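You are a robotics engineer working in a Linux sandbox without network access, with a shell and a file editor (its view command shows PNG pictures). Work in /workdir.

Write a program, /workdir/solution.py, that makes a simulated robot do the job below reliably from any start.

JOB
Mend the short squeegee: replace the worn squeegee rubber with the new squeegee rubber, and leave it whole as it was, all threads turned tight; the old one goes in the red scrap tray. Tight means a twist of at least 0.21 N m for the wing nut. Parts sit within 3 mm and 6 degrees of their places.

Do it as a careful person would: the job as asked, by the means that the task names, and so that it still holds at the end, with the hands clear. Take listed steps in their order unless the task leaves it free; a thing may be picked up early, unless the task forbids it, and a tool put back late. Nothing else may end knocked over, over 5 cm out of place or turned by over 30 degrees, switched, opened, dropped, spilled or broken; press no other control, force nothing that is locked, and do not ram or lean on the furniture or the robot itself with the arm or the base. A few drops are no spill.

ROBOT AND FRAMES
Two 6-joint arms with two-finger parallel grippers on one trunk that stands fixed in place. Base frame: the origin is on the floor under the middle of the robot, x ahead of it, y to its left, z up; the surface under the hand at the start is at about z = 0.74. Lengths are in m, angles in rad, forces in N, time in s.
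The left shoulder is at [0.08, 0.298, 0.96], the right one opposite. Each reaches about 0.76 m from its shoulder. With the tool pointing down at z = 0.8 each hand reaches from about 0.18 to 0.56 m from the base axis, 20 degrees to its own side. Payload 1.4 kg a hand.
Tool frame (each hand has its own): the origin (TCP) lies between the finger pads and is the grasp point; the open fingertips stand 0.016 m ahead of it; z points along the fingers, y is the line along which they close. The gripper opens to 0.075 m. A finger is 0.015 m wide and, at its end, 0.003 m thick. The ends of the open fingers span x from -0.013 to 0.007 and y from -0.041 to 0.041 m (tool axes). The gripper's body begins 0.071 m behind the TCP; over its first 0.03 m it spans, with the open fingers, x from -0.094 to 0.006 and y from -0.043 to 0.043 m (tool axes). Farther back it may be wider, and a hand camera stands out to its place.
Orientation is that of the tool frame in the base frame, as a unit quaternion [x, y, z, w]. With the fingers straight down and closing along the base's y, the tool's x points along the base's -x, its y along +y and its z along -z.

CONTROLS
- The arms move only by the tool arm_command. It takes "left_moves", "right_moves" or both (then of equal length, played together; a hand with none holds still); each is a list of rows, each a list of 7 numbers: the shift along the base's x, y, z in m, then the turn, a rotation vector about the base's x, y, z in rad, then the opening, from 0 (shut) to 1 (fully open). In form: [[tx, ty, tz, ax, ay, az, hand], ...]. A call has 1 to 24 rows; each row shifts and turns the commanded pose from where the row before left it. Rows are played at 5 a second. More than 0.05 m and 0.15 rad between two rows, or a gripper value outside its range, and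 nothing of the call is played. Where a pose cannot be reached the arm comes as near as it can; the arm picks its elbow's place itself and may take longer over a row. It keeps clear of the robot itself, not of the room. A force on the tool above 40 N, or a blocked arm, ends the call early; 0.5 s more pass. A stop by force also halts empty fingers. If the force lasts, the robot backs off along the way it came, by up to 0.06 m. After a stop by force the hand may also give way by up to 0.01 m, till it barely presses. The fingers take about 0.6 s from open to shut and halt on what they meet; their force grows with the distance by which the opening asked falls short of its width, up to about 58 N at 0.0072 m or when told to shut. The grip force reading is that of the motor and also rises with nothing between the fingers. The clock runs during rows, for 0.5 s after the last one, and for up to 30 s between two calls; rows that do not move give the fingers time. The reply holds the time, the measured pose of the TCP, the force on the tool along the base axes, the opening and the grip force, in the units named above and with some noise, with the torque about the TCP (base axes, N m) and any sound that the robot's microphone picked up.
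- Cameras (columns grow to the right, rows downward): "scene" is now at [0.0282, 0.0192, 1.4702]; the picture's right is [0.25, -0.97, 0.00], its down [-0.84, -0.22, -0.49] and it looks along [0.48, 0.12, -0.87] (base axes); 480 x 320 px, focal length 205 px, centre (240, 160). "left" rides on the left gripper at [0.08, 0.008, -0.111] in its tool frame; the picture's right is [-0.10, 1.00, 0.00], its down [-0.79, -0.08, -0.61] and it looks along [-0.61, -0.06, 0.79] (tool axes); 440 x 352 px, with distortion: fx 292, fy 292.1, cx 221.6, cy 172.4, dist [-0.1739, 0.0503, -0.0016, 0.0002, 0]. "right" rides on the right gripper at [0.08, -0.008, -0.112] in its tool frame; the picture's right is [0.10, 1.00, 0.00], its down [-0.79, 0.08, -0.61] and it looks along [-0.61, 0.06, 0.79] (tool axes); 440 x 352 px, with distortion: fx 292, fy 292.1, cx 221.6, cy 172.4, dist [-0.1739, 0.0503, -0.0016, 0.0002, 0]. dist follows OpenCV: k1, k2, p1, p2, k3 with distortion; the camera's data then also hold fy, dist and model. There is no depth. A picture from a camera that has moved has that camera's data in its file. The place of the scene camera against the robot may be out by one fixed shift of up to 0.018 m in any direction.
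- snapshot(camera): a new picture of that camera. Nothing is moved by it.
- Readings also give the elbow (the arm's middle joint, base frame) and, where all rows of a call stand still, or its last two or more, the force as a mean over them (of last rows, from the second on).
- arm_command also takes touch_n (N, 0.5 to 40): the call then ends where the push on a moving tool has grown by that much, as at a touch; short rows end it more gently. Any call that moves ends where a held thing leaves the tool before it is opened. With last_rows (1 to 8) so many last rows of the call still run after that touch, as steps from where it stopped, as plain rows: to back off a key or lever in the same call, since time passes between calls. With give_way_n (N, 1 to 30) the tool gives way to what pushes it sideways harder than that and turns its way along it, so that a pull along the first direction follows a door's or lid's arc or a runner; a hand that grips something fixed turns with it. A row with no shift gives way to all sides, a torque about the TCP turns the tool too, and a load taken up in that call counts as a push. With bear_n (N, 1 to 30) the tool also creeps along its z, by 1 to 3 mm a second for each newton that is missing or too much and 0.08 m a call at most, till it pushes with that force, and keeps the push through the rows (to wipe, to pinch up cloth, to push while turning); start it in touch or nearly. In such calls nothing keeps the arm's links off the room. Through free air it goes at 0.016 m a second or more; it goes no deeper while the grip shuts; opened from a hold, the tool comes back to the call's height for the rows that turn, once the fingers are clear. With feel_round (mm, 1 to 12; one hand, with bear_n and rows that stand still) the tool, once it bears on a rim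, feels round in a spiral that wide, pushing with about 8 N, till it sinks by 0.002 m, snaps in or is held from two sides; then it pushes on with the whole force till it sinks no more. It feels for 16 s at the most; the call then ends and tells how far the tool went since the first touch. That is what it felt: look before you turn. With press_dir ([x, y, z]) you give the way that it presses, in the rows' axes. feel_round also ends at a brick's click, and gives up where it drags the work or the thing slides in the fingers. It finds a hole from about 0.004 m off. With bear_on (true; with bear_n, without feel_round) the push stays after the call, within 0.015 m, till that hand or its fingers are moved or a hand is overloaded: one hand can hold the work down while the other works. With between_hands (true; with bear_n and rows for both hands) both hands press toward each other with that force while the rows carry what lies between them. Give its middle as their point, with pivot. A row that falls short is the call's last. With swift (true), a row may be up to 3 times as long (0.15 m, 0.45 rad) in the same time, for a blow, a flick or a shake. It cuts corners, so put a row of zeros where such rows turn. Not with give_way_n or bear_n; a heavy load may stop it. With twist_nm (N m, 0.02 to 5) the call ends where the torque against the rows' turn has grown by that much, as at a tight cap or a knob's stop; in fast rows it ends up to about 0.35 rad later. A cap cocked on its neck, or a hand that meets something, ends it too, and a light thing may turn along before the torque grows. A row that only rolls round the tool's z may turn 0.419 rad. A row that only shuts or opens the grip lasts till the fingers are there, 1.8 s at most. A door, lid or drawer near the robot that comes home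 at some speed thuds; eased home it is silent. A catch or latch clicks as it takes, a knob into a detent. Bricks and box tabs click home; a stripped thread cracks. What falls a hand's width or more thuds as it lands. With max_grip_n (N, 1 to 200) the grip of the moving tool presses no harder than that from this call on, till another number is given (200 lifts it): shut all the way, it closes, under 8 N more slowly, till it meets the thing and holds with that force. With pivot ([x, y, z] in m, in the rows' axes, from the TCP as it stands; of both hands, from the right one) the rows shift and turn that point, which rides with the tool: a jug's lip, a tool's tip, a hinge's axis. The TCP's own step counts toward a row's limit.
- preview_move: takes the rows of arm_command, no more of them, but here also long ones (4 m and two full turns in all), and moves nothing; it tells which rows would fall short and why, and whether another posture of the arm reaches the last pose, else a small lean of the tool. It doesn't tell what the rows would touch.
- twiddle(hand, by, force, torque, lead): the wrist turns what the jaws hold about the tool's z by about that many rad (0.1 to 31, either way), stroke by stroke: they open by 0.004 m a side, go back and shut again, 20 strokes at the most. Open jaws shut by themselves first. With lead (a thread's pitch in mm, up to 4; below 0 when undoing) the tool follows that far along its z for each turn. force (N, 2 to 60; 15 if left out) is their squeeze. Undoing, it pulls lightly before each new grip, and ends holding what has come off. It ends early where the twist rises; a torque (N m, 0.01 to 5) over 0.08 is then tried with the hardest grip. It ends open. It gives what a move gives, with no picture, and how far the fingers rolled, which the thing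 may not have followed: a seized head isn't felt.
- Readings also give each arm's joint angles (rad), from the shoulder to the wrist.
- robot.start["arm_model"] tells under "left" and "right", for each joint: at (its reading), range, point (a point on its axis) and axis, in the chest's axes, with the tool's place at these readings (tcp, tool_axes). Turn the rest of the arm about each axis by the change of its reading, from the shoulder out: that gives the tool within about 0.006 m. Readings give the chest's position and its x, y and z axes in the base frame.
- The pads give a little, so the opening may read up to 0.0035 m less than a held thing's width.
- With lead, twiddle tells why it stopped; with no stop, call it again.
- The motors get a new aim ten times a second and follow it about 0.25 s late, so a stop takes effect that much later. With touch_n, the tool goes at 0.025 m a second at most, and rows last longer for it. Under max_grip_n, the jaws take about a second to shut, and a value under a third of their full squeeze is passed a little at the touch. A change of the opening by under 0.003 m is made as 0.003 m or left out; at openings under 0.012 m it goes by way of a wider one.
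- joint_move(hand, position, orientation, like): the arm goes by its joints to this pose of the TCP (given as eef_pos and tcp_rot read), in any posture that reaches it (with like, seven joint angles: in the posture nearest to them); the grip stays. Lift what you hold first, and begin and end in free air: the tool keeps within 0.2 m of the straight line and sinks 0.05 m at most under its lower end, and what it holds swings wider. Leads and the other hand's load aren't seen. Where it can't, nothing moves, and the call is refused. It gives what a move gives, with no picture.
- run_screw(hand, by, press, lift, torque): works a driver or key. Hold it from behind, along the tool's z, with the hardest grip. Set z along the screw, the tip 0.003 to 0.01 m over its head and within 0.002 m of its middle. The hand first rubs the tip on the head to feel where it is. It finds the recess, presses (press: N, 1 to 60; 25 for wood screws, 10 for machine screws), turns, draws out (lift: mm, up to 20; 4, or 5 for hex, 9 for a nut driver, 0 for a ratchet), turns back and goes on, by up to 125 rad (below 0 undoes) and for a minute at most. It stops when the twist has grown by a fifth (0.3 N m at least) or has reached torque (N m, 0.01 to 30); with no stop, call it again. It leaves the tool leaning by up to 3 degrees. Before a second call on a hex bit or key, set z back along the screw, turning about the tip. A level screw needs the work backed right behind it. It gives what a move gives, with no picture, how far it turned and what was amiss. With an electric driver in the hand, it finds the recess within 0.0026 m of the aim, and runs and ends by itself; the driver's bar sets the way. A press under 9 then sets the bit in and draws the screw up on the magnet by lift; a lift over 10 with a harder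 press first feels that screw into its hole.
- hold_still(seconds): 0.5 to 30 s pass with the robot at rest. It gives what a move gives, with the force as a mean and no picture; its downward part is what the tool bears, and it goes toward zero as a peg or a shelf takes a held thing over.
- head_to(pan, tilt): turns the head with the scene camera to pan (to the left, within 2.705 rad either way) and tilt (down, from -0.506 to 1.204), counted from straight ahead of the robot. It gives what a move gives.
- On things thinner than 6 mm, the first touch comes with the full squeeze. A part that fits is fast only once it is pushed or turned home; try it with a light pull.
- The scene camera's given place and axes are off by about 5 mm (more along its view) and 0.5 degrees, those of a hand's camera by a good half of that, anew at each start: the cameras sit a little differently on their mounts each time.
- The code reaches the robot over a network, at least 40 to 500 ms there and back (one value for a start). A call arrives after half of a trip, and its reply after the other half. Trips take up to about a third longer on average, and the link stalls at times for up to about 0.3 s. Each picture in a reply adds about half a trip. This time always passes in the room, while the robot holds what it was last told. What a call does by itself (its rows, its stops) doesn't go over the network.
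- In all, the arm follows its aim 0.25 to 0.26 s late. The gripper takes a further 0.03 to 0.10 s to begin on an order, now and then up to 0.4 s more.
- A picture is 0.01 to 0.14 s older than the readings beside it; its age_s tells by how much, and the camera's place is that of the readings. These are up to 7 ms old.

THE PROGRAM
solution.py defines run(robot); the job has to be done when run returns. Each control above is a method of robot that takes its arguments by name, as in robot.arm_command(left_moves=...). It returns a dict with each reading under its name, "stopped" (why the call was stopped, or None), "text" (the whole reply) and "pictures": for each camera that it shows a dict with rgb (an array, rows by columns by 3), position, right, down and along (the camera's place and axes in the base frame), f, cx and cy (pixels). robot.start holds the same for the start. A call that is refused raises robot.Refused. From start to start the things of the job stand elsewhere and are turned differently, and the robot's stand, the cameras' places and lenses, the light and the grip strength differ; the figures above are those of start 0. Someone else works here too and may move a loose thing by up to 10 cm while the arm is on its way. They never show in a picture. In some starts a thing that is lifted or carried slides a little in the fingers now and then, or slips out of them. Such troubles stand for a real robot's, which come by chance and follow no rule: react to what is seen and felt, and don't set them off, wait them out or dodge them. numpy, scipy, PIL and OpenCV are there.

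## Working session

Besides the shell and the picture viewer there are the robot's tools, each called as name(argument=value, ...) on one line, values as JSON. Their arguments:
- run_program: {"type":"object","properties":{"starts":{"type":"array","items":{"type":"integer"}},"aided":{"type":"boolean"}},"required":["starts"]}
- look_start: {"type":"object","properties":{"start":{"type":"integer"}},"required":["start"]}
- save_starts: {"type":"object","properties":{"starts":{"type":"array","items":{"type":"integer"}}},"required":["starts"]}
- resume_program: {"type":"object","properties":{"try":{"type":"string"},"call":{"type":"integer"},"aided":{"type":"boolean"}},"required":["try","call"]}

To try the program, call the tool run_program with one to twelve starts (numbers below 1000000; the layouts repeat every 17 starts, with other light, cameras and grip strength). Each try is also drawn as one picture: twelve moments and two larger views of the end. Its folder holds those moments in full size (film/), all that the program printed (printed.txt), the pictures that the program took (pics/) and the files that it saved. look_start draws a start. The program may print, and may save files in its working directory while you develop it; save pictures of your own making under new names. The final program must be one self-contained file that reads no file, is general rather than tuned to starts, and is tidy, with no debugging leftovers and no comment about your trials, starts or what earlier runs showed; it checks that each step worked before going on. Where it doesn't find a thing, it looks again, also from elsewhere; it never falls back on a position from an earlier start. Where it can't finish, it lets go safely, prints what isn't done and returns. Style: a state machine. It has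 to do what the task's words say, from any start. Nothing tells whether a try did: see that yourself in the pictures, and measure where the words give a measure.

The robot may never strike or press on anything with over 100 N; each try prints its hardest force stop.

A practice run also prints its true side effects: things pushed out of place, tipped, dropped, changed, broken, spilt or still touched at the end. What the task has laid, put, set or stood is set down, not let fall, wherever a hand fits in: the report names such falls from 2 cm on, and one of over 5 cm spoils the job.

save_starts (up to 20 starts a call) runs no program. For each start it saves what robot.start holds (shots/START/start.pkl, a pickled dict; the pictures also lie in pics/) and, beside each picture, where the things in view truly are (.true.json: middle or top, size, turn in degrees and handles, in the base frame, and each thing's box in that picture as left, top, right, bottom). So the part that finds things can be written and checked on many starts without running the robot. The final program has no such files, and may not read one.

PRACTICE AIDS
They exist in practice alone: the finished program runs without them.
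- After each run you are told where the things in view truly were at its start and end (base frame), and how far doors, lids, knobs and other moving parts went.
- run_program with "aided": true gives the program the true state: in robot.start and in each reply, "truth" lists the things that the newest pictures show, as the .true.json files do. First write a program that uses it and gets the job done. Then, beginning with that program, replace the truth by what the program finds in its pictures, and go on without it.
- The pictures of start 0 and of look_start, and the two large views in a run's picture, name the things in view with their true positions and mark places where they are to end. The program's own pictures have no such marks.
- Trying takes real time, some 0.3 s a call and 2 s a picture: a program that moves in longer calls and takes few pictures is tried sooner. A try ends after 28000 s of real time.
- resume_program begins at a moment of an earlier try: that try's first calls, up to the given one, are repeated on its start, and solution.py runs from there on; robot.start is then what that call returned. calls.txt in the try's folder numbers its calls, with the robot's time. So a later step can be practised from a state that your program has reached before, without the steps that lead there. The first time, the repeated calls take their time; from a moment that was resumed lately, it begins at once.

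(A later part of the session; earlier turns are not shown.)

View /workdir/my/all_scene.png

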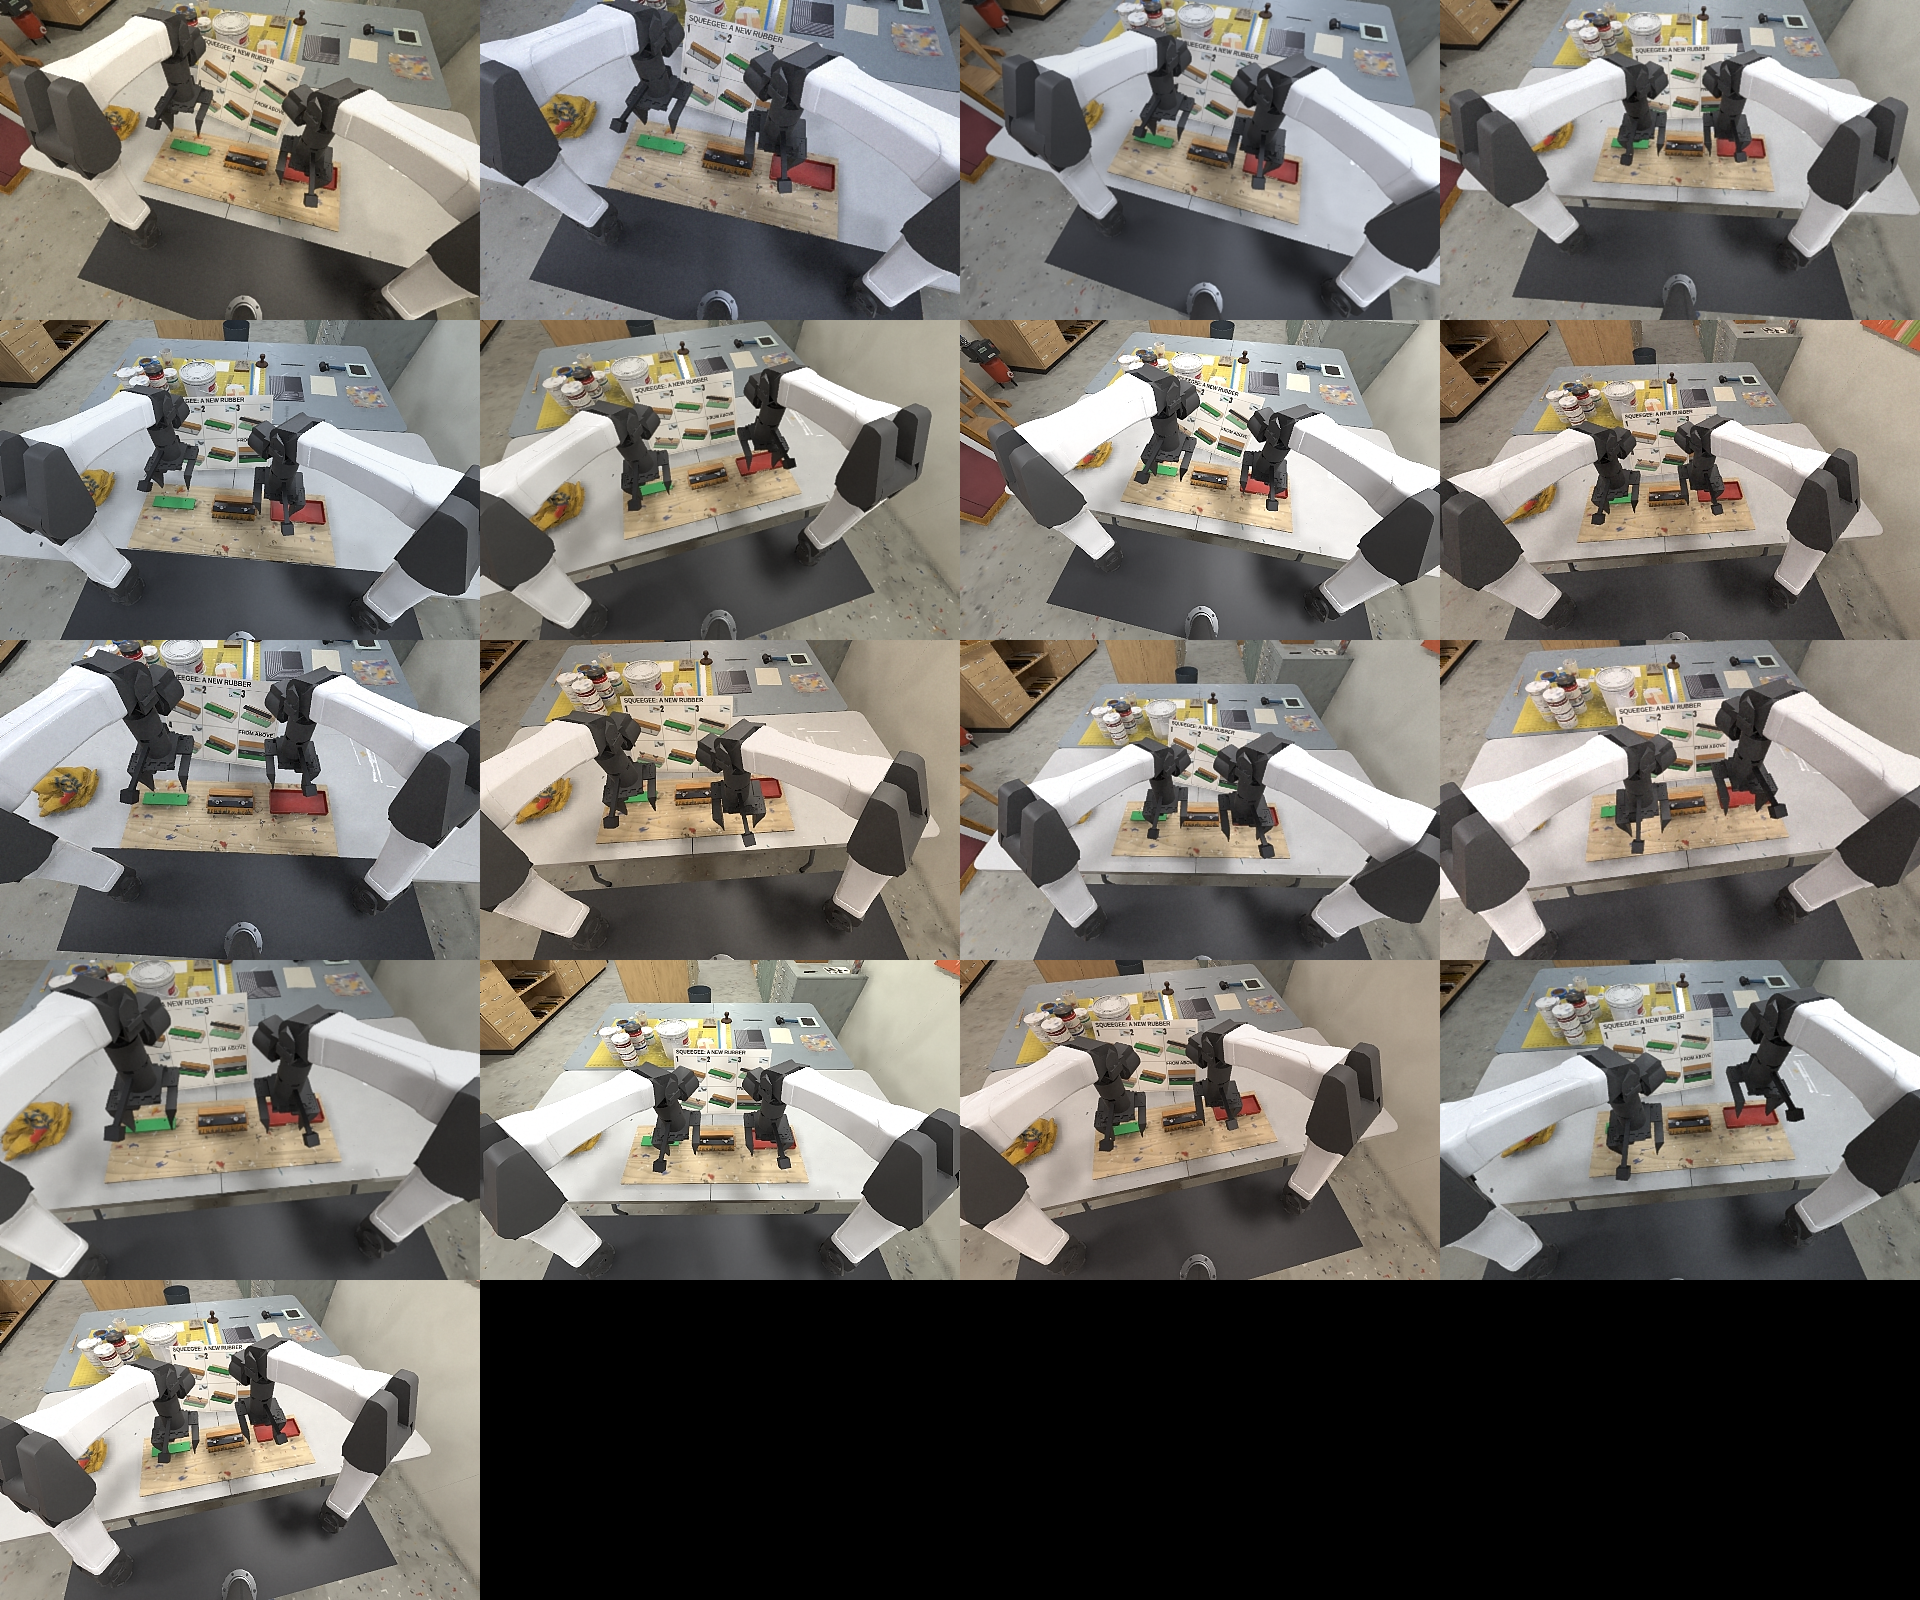

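View /workdir/my/all_left.png

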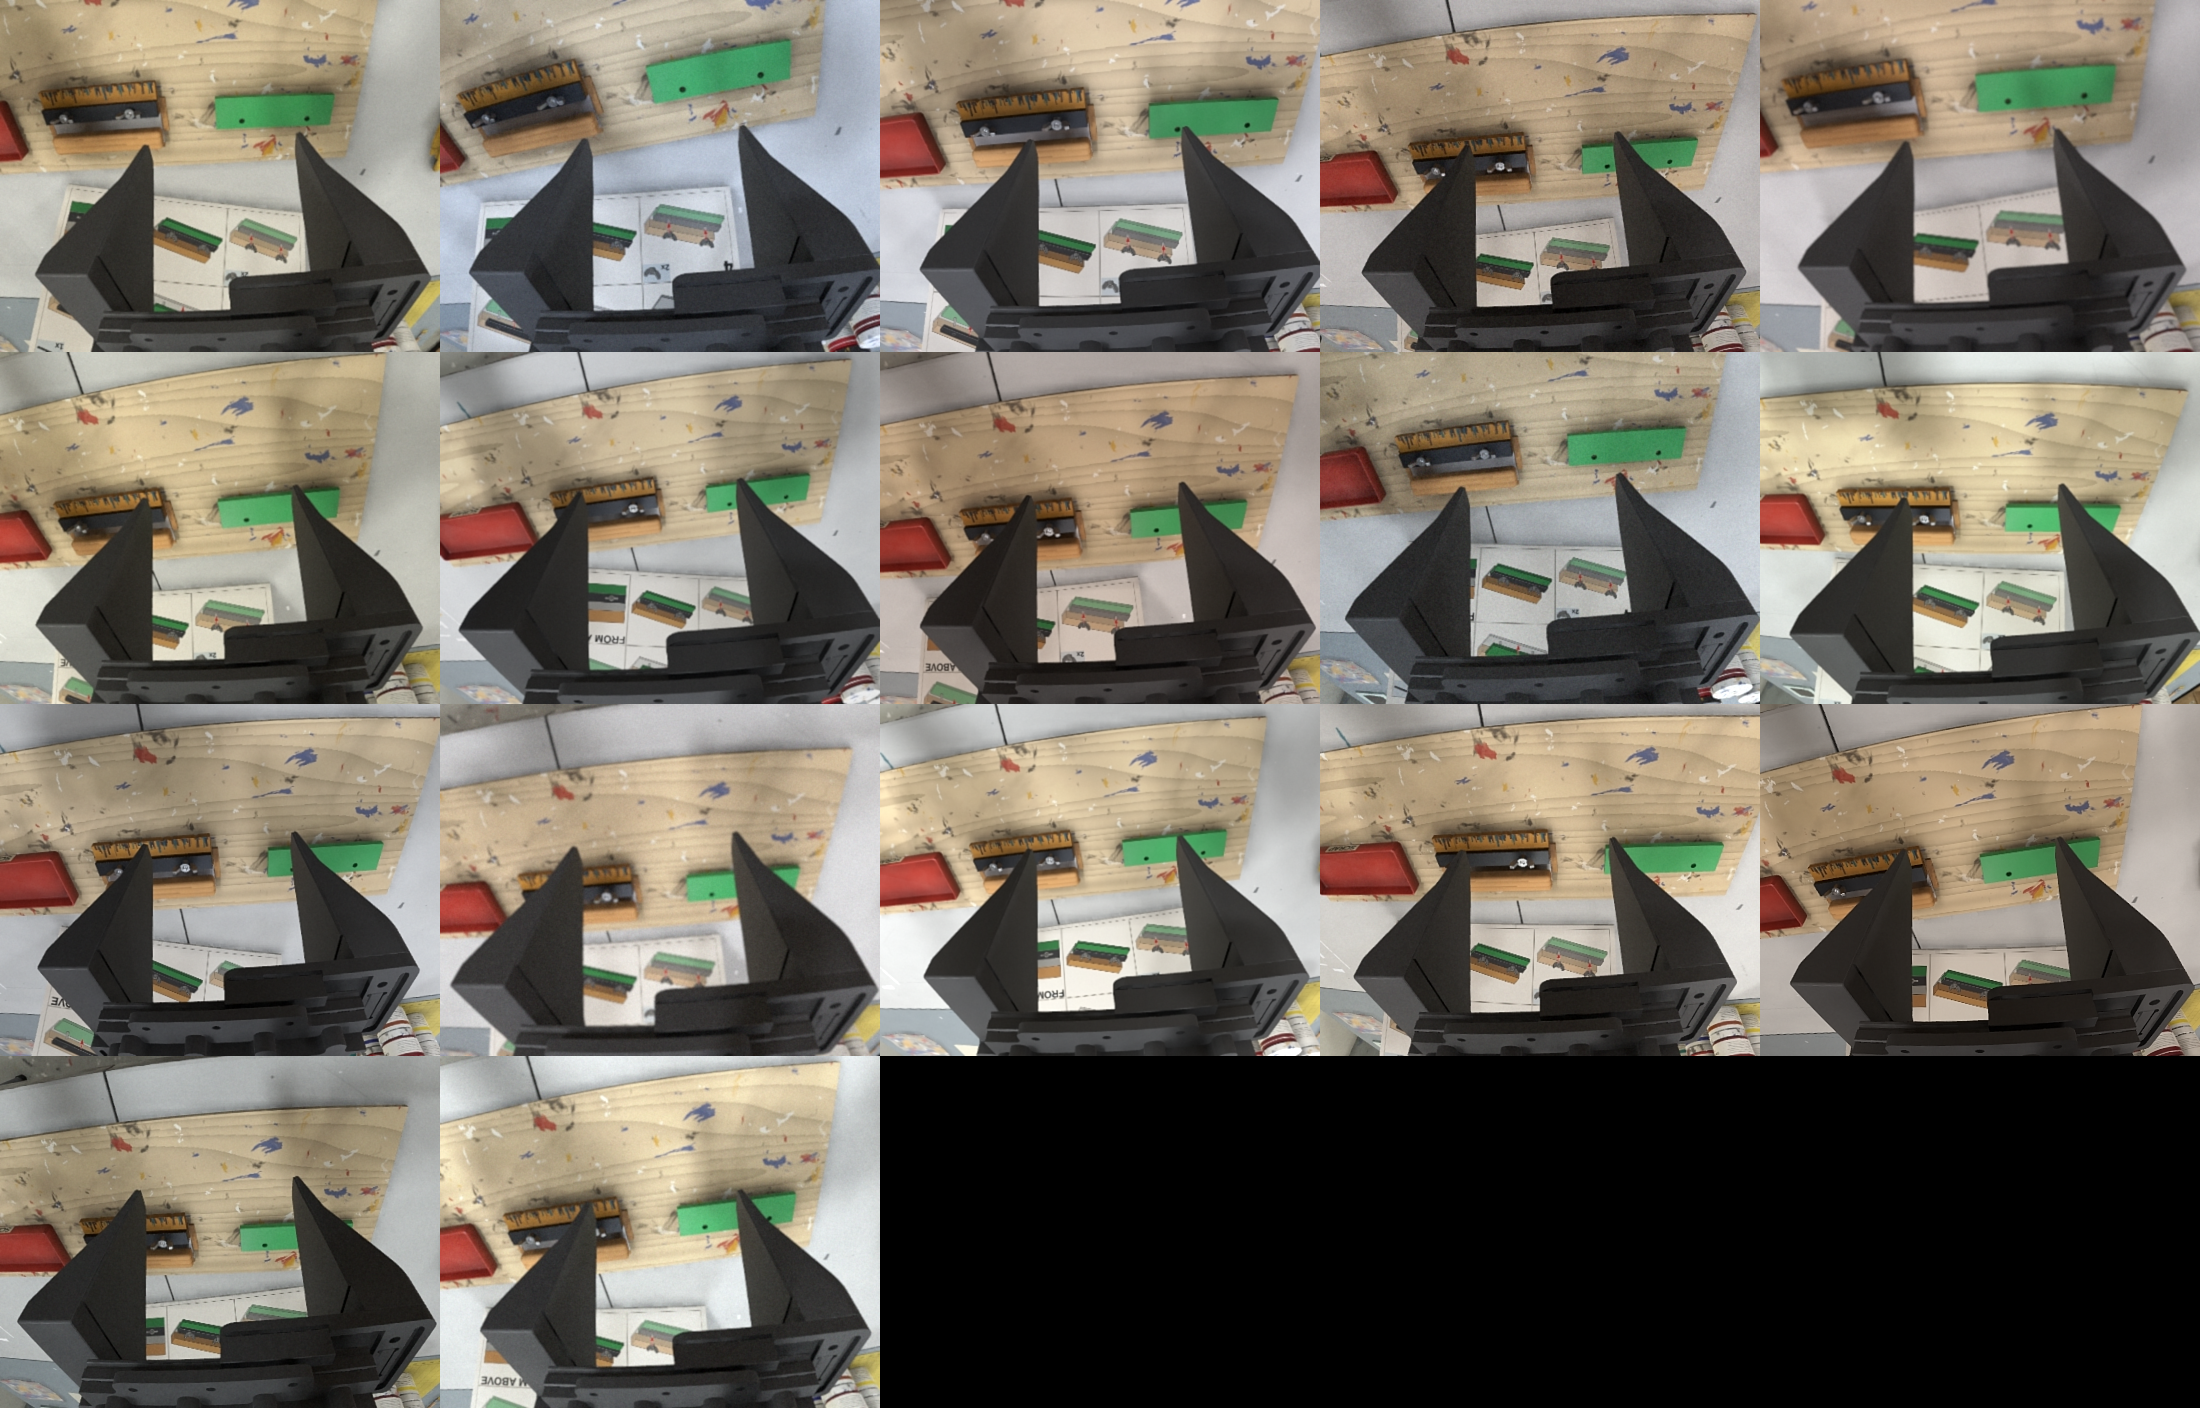

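```bash
cd /workdir; cat > solution.py <<'EOF'
import numpy as np, pickle, os, time
from scipy.spatial.transform import Rotation as Rot

DOWN = Rot.from_quat([0,1,0,0])
LOG=[]
def keep(tag, r):
    LOG.append((tag, r))
def goto(robot, r, hand, p, R, op=1.0):
    p0=np.array(r[hand+'_eef_pos']); R0=Rot.from_quat(r[hand+'_tcp_rot'])
    d=np.array(p)-p0; w=(R*R0.inv()).as_rotvec()
    n=int(max(1,np.ceil(np.linalg.norm(d)/0.03),np.ceil(np.linalg.norm(w)/0.12)))
    rows=[[*(d/n),*(w/n),op]]*n+[[0]*6+[op]]*2
    rows=[[float(x) for x in q] for q in rows]
    for i in range(0,len(rows),24):
        r=robot.arm_command(**{hand+'_moves':rows[i:i+24]})
    print('goto',np.round(p,4),'->',r[hand+'_eef_pos'],r[hand+'_tcp_rot'],r['stopped'],list(r.get('pictures',{}).keys()))
    return r
def run(robot):
    print(os.getcwd(), os.listdir('.'), os.path.exists('/workdir/shots'))
    print([m for m in dir(robot) if not m.startswith('_')])
    r=robot.start
    r=goto(robot,r,'right',[0.25,-0.3,0.97],DOWN)
    print(r['text'])
    keep('a',r)
    for p,R in [([0.405,0.11,0.92],DOWN),([0.405,0.11,0.85],DOWN),([0.405,0.155,0.82],DOWN),
                ([0.405,0.155,0.82],Rot.from_euler('z',-90,degrees=True)*DOWN),
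                ([0.405,0.155,0.82],Rot.from_euler('z',-45,degrees=True)*DOWN),
                ([0.405,0.155,0.82],Rot.from_euler('z',45,degrees=True)*DOWN),
                ([0.405,0.155,0.82],Rot.from_euler('z',90,degrees=True)*DOWN),
                ([0.42,0.345,0.82],DOWN),
                ([0.38,0.2,0.95],Rot.from_euler('y',-45,degrees=True)*DOWN),
                ([0.40,0.11,0.82],Rot.from_euler('y',-30,degrees=True)*DOWN),
                ]:
        r=goto(robot,r,'left',p,R)
        print(r['text'])
        s=robot.snapshot(camera='left')
        keep('m',r); keep('s',s)
    print(s['text'], s.keys())
    r=goto(robot,r,'left',[0.25,0.35,0.97],DOWN)
    s=robot.snapshot(camera='scene'); keep('s',s)
    pickle.dump(LOG,open('log.pkl','wb'))
EOF
```

```text
(no output)
```

run_program(starts=[0], aided=true)

```text
start 0: the program ran to its end; ended at 37 s after 23 calls; force stops 0; side effects: none; picture: runs/003_start0/film.png
truly, at the start (base frame, m): new squeegee rubber middle [0.419, 0.345, 0.761], turned -90.0 degrees; clamp bar middle [0.405, 0.11, 0.768], turned -90.0 degrees; wing nut middle [0.405, 0.155, 0.781], turned -90.0 degrees; wing nut middle [0.405, 0.065, 0.781], turned -90.0 degrees; worn squeegee rubber middle [0.393, 0.11, 0.759], turned -90.0 degrees; red scrap tray top [0.425, -0.13, 0.753], turned -90.0 degrees; red scrap tray middle [0.425, -0.13, 0.761], turned -90.0 degrees; squeegee work board middle [0.375, 0.11, 0.748], turned -90.0 degrees; squeegee holder middle [0.429, 0.11, 0.767], turned -90.0 degrees; squeegee leaflet middle [0.679, 0.192, 0.873], turned -103.0 degrees
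truly, at the end (base frame, m): new squeegee rubber middle [0.419, 0.345, 0.761], turned -90.0 degrees; clamp bar middle [0.405, 0.11, 0.768], turned -90.0 degrees; wing nut middle [0.405, 0.155, 0.781], turned -90.0 degrees; wing nut middle [0.405, 0.065, 0.781], turned -90.0 degrees; worn squeegee rubber middle [0.393, 0.11, 0.759], turned -90.0 degrees; red scrap tray top [0.425, -0.13, 0.753], turned -90.0 degrees; red scrap tray middle [0.425, -0.13, 0.761], turned -90.0 degrees; squeegee work board middle [0.375, 0.11, 0.748], turned -90.0 degrees; squeegee holder middle [0.429, 0.11, 0.767], turned -90.0 degrees
8, 0.3, -0.8]
right_mean force: [0.93, 0.03, 0.18]
right_moment: [-0.05, -0.02, -0.04]
right_width: 0.075
right_gripper_force: 0.1
right_joint angles: [0.002, -0.152, 0.0, 2.007, 1.285, 1.576, 0.003]
right_elbow: [0.04, -0.2999, 1.221]
left joints allow a turn about the tool's z of: [1.92, -2.269]
chest position: [-0.0, 0.0, 0.9598]
chest axes: [[1.0, 0.0, 0.0], [0.0, 1.0, 0.0], [0.0, 0.0, 1.0]]
head pan, tilt: [0.255, 1.056]
goto [0.38 0.2  0.95] -> [0.3754, 0.1985, 0.9471] [0.01, 0.929, -0.003, 0.37] None []
clock: 30.1
left_eef_pos: [0.3754, 0.1985, 0.9471]
left_tcp_rot: [0.01, 0.929, -0.003, 0.37]
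left_ft_force: [3.9, -1.9, 0.3]
left_mean force: [2.22, -1.32, 1.37]
left_moment: [0.01, 0.11, -0.05]
left_width: 0.075
left_gripper_force: 0.0
left_joint angles: [0.407, -0.227, 0.0, 2.293, 0.354, 1.834, 0.284]
left_elbow: [0.0241, 0.316, 1.2171]
right_eef_pos: [0.2485, -0.3006, 0.9697]
right_tcp_rot: [0.001, 1.0, -0.003, 0.001]
right_ft_force: [0.3, 0.1, -1.0]
right_mean force: [0.88, 0.4, 0.04]
right_moment: [-0.06, 0.01, -0.02]
right_width: 0.075
right_gripper_force: 0.1
right_joint angles: [0.002, -0.152, 0.0, 2.007, 1.285, 1.576, 0.003]
right_elbow: [0.04, -0.2999, 1.221]
left joints allow a turn about the tool's z of: [2.443, -1.745]
chest position: [-0.0, 0.0, 0.9598]
chest axes: [[1.0, 0.0, 0.0], [0.0, 1.0, 0.0], [0.0, 0.0, 1.0]]
head pan, tilt: [0.255, 1.056]
goto [0.4  0.11 0.82] -> [0.3994, 0.1123, 0.822] [-0.001, 0.963, 0.005, 0.268] None []
clock: 32.7
left_eef_pos: [0.3994, 0.1123, 0.822]
left_tcp_rot: [-0.001, 0.963, 0.005, 0.268]
left_ft_force: [-4.3, 2.4, 1.8]
left_mean force: [-2.54, 2.41, 0.74]
left_moment: [0.06, 0.02, -0.04]
left_width: 0.075
left_gripper_force: 0.1
left_joint angles: [0.576, 0.365, 0.0, 2.1, 0.216, 1.866, 0.511]
left_elbow: [0.156, 0.2379, 1.207]
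right_eef_pos: [0.2485, -0.3006, 0.9697]
right_tcp_rot: [0.001, 1.0, -0.003, 0.001]
right_ft_force: [0.3, -0.1, 0.2]
right_mean force: [0.8, 0.19, -0.48]
right_moment: [-0.02, -0.02, -0.02]
right_width: 0.075
right_gripper_force: 0.0
right_joint angles: [0.002, -0.152, 0.0, 2.007, 1.285, 1.576, 0.003]
right_elbow: [0.04, -0.2999, 1.221]
left joints allow a turn about the tool's z of: [2.618, -1.571]
chest position: [-0.0, 0.0, 0.9598]
chest axes: [[1.0, 0.0, 0.0], [0.0, 1.0, 0.0], [0.0, 0.0, 1.0]]
head pan, tilt: [0.255, 1.056]
taken dict_keys(['stopped', 'text', 'taken', 'truth', 'pictures'])
goto [0.25 0.35 0.97] -> [0.2547, 0.3484, 0.9684] [-0.01, 1.0, 0.004, 0.002] None []
```

```bash
cd /workdir; ls -R runs/003_start0 | head -80; head -60 runs/003_start0/printed.txt; cat runs/003_start0/calls.txt; grep goto runs/003_start0/printed.txt
```

```text
runs/003_start0:
calls.txt
film
film.png
log.pkl
pics
printed.txt
solution.py

runs/003_start0/film:
00_0s.png
01_5s.png
02_5s.png
03_13s.png
04_20s.png
05_20s.png
06_27s.png
07_27s.png
08_33s.png
09_36s.png
10_36s.png
11_37s.png

runs/003_start0/pics:
000_left.json
000_left.png
000_right.json
000_right.png
000_scene.json
000_scene.png
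004_left.json
004_left.png
006_left.json
006_left.png
008_left.json
008_left.png
011_left.json
011_left.png
013_left.json
013_left.png
016_left.json
016_left.png
018_left.json
018_left.png
021_left.json
021_left.png
023_left.json
023_left.png
026_left.json
026_left.png
028_scene.json
028_scene.png
/workdir/runs/003_start0 ['.link', 'solution.py', 'printed.txt', 'pics'] True
['Refused', 'start']
goto [ 0.25 -0.3   0.97] -> [0.2492, -0.3008, 0.9695] [0.002, 1.0, -0.003, 0.002] None []
clock: 2.8
left_eef_pos: [0.3331, 0.2654, 1.0101]
left_tcp_rot: [0.003, 1.0, -0.004, 0.004]
left_ft_force: [0.1, -0.5, 0.2]
left_mean force: [-0.27, 0.07, 0.0]
left_moment: [0.0, 0.01, -0.02]
left_width: 0.075
left_gripper_force: 0.1
left_joint angles: [0.106, 0.176, 0.0, 1.513, 1.443, 1.566, 0.101]
left_elbow: [0.1261, 0.2932, 1.2201]
right_eef_pos: [0.2492, -0.3008, 0.9695]
right_tcp_rot: [0.002, 1.0, -0.003, 0.002]
right_ft_force: [3.3, 0.4, 1.4]
right_mean force: [3.34, -0.21, 0.74]
right_moment: [-0.03, -0.02, -0.05]
right_width: 0.075
right_gripper_force: 0.0
right_joint angles: [0.002, -0.15, 0.0, 2.005, 1.285, 1.578, 0.005]
right_elbow: [0.04, -0.2999, 1.221]
right joints allow a turn about the tool's z of: [2.269, -2.269]
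chest position: [-0.0, 0.0, 0.9598]
chest axes: [[1.0, 0.0, 0.0], [0.0, 1.0, 0.0], [0.0, 0.0, 1.0]]
head pan, tilt: [0.255, 1.056]
goto [0.405 0.11  0.92 ] -> [0.4026, 0.1089, 0.9213] [0.004, 1.0, -0.003, 0.0] None []
clock: 5.3
left_eef_pos: [0.4026, 0.1089, 0.9213]
left_tcp_rot: [0.004, 1.0, -0.003, 0.0]
left_ft_force: [-6.2, 2.8, -0.4]
left_mean force: [-5.23, 2.93, -1.37]
left_moment: [-0.06, -0.02, -0.08]
left_width: 0.075
left_gripper_force: 0.1
left_joint angles: [0.457, 0.646, 0.0, 1.204, 1.29, 1.567, 0.45]
left_elbow: [0.22, 0.2208, 1.1711]
right_eef_pos: [0.249, -0.3007, 0.9695]
right_tcp_rot: [0.001, 1.0, -0.003, 0.001]
right_ft_force: [1.3, 0.4, 1.6]
right_mean force: [2.84, 0.21, 0.81]
right_moment: [-0.06, -0.05, -0.05]
right_width: 0.075
right_gripper_force: 0.1
right_joint angles: [0.002, -0.15, 0.0, 2.005, 1.285, 1.576, 0.003]
right_elbow: [0.04, -0.2999, 1.221]
left joints allow a turn about the tool's z of: [2.618, -1.571]
chest position: [-0.0, 0.0, 0.9598]
chest axes: [[1.0, 0.0, 0.0], [0.0, 1.0, 0.0], [0.0, 0.0, 1.0]]
head pan, tilt: [0.255, 1.056]
goto [0.405 0.11  0.85 ] -> [0.4051, 0.11, 0.8485] [0.001, 1.0, 0.001, -0.003] None []
clock: 7.4
left_eef_pos: [0.4051, 0.11, 0.8485]
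left_tcp_rot: [0.001, 1.0, 0.001, -0.003]
left_ft_force: [-5.5, 2.4, -0.5]
left_mean force: [-2.08, 0.66, 1.49]
left_moment: [-0.01, 0.03, -0.03]
left_width: 0.075
left_gripper_force: 0.0
left_joint angles: [0.454, 0.71, 0.0, 1.386, 1.049, 1.569, 0.452]
1 2.8 s arm_command
2 5.3 s arm_command
3 5.5 s snapshot
4 7.4 s arm_command
5 7.6 s snapshot
6 9.2 s arm_command
7 9.3 s snapshot
8 13.4 s arm_command
9 13.6 s snapshot
10 16.1 s arm_command
11 16.4 s snapshot
12 20.3 s arm_command
13 20.5 s snapshot
14 23.1 s arm_command
15 23.3 s snapshot
16 27.3 s arm_command
17 27.5 s snapshot
18 30.1 s arm_command
19 30.3 s snapshot
20 32.7 s arm_command
21 32.9 s snapshot
22 36.3 s arm_command
23 36.5 s snapshot
goto [ 0.25 -0.3   0.97] -> [0.2492, -0.3008, 0.9695] [0.002, 1.0, -0.003, 0.002] None []
goto [0.405 0.11  0.92 ] -> [0.4026, 0.1089, 0.9213] [0.004, 1.0, -0.003, 0.0] None []
goto [0.405 0.11  0.85 ] -> [0.4051, 0.11, 0.8485] [0.001, 1.0, 0.001, -0.003] None []
goto [0.405 0.155 0.82 ] -> [0.406, 0.1552, 0.8188] [-0.01, 1.0, 0.001, -0.004] None []
goto [0.405 0.155 0.82 ] -> [0.4051, 0.1582, 0.8209] [0.708, 0.707, -0.001, -0.001] None []
goto [0.405 0.155 0.82 ] -> [0.4067, 0.1516, 0.8217] [0.392, 0.92, -0.001, 0.011] None []
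goto [0.405 0.155 0.82 ] -> [0.4036, 0.1563, 0.8168] [-0.382, 0.924, 0.004, -0.004] None []
goto [0.405 0.155 0.82 ] -> [0.4041, 0.1553, 0.8214] [0.71, -0.704, 0.001, -0.001] None []
goto [0.42  0.345 0.82 ] -> [0.4228, 0.3442, 0.8229] [-0.005, 1.0, -0.001, 0.003] None []
goto [0.38 0.2  0.95] -> [0.3754, 0.1985, 0.9471] [0.01, 0.929, -0.003, 0.37] None []
goto [0.4  0.11 0.82] -> [0.3994, 0.1123, 0.822] [-0.001, 0.963, 0.005, 0.268] None []
goto [0.25 0.35 0.97] -> [0.2547, 0.3484, 0.9684] [-0.01, 1.0, 0.004, 0.002] None []
```

View /workdir/runs/003_start0/film.png

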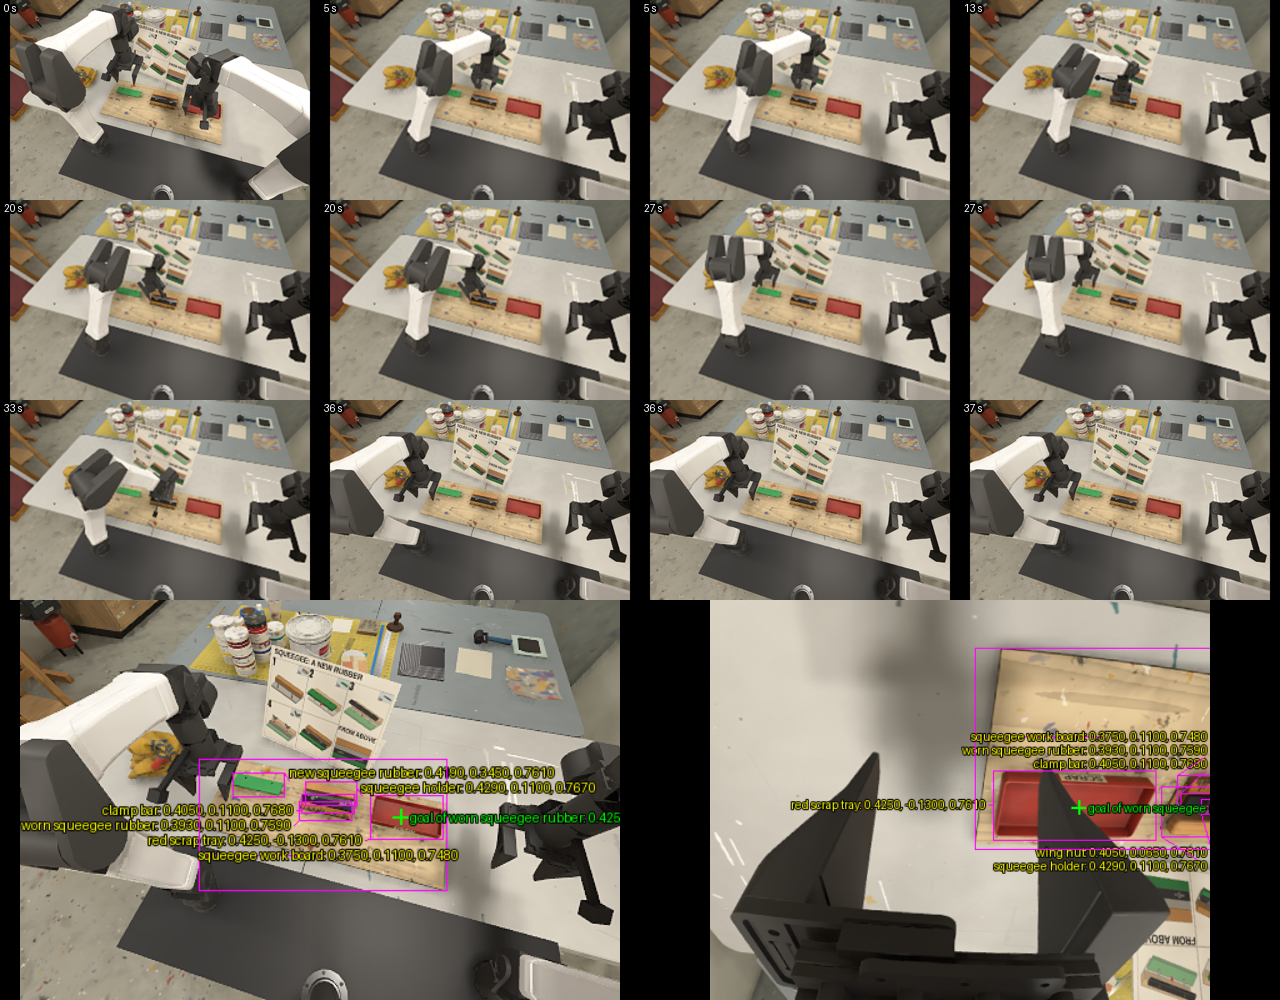

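```bash
cd /workdir; cat > mont.py <<'EOF'
import sys
from PIL import Image, ImageDraw
def mont(files,out,cols=3,sc=1.5,crop=None):
    ims=[Image.open(f).convert('RGB') for f in files]
    if crop: ims=[i.crop(crop) for i in ims]
    w=int(max(i.width for i in ims)*sc); h=int(max(i.height for i in ims)*sc)
    rows=(len(ims)+cols-1)//cols
    W=Image.new('RGB',(w*cols,h*rows))
    for k,(i,f) in enumerate(zip(ims,files)):
        i=i.resize((int(i.width*sc),int(i.height*sc)),Image.BICUBIC)
        ImageDraw.Draw(i).text((3,3),f.split('/')[-1],fill=(255,0,255))
        W.paste(i,(w*(k%cols),h*(k//cols)))
    W.save(out)
if __name__=='__main__':
    out=sys.argv[1]; cols=int(sys.argv[2]); sc=float(sys.argv[3]); fs=sys.argv[4:]; crop=None
    if fs[0].startswith('crop='): crop=tuple(int(x) for x in fs[0][5:].split(',')); fs=fs[1:]
    mont(fs,out,cols,sc,crop)
EOF
P=runs/003_start0/pics; python3 mont.py my/a.png 2 2 $P/004_left.png $P/006_left.png $P/008_left.png $P/011_left.png;python3 mont.py my/b.png 2 2 $P/013_left.png $P/018_left.png $P/021_left.png $P/026_left.png; python3 -c "
from PIL import Image
Image.open('$P/023_left.png').rotate(180).resize((1320,1056),Image.BICUBIC).save('my/c.png')"
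```

```text
(no output)
```

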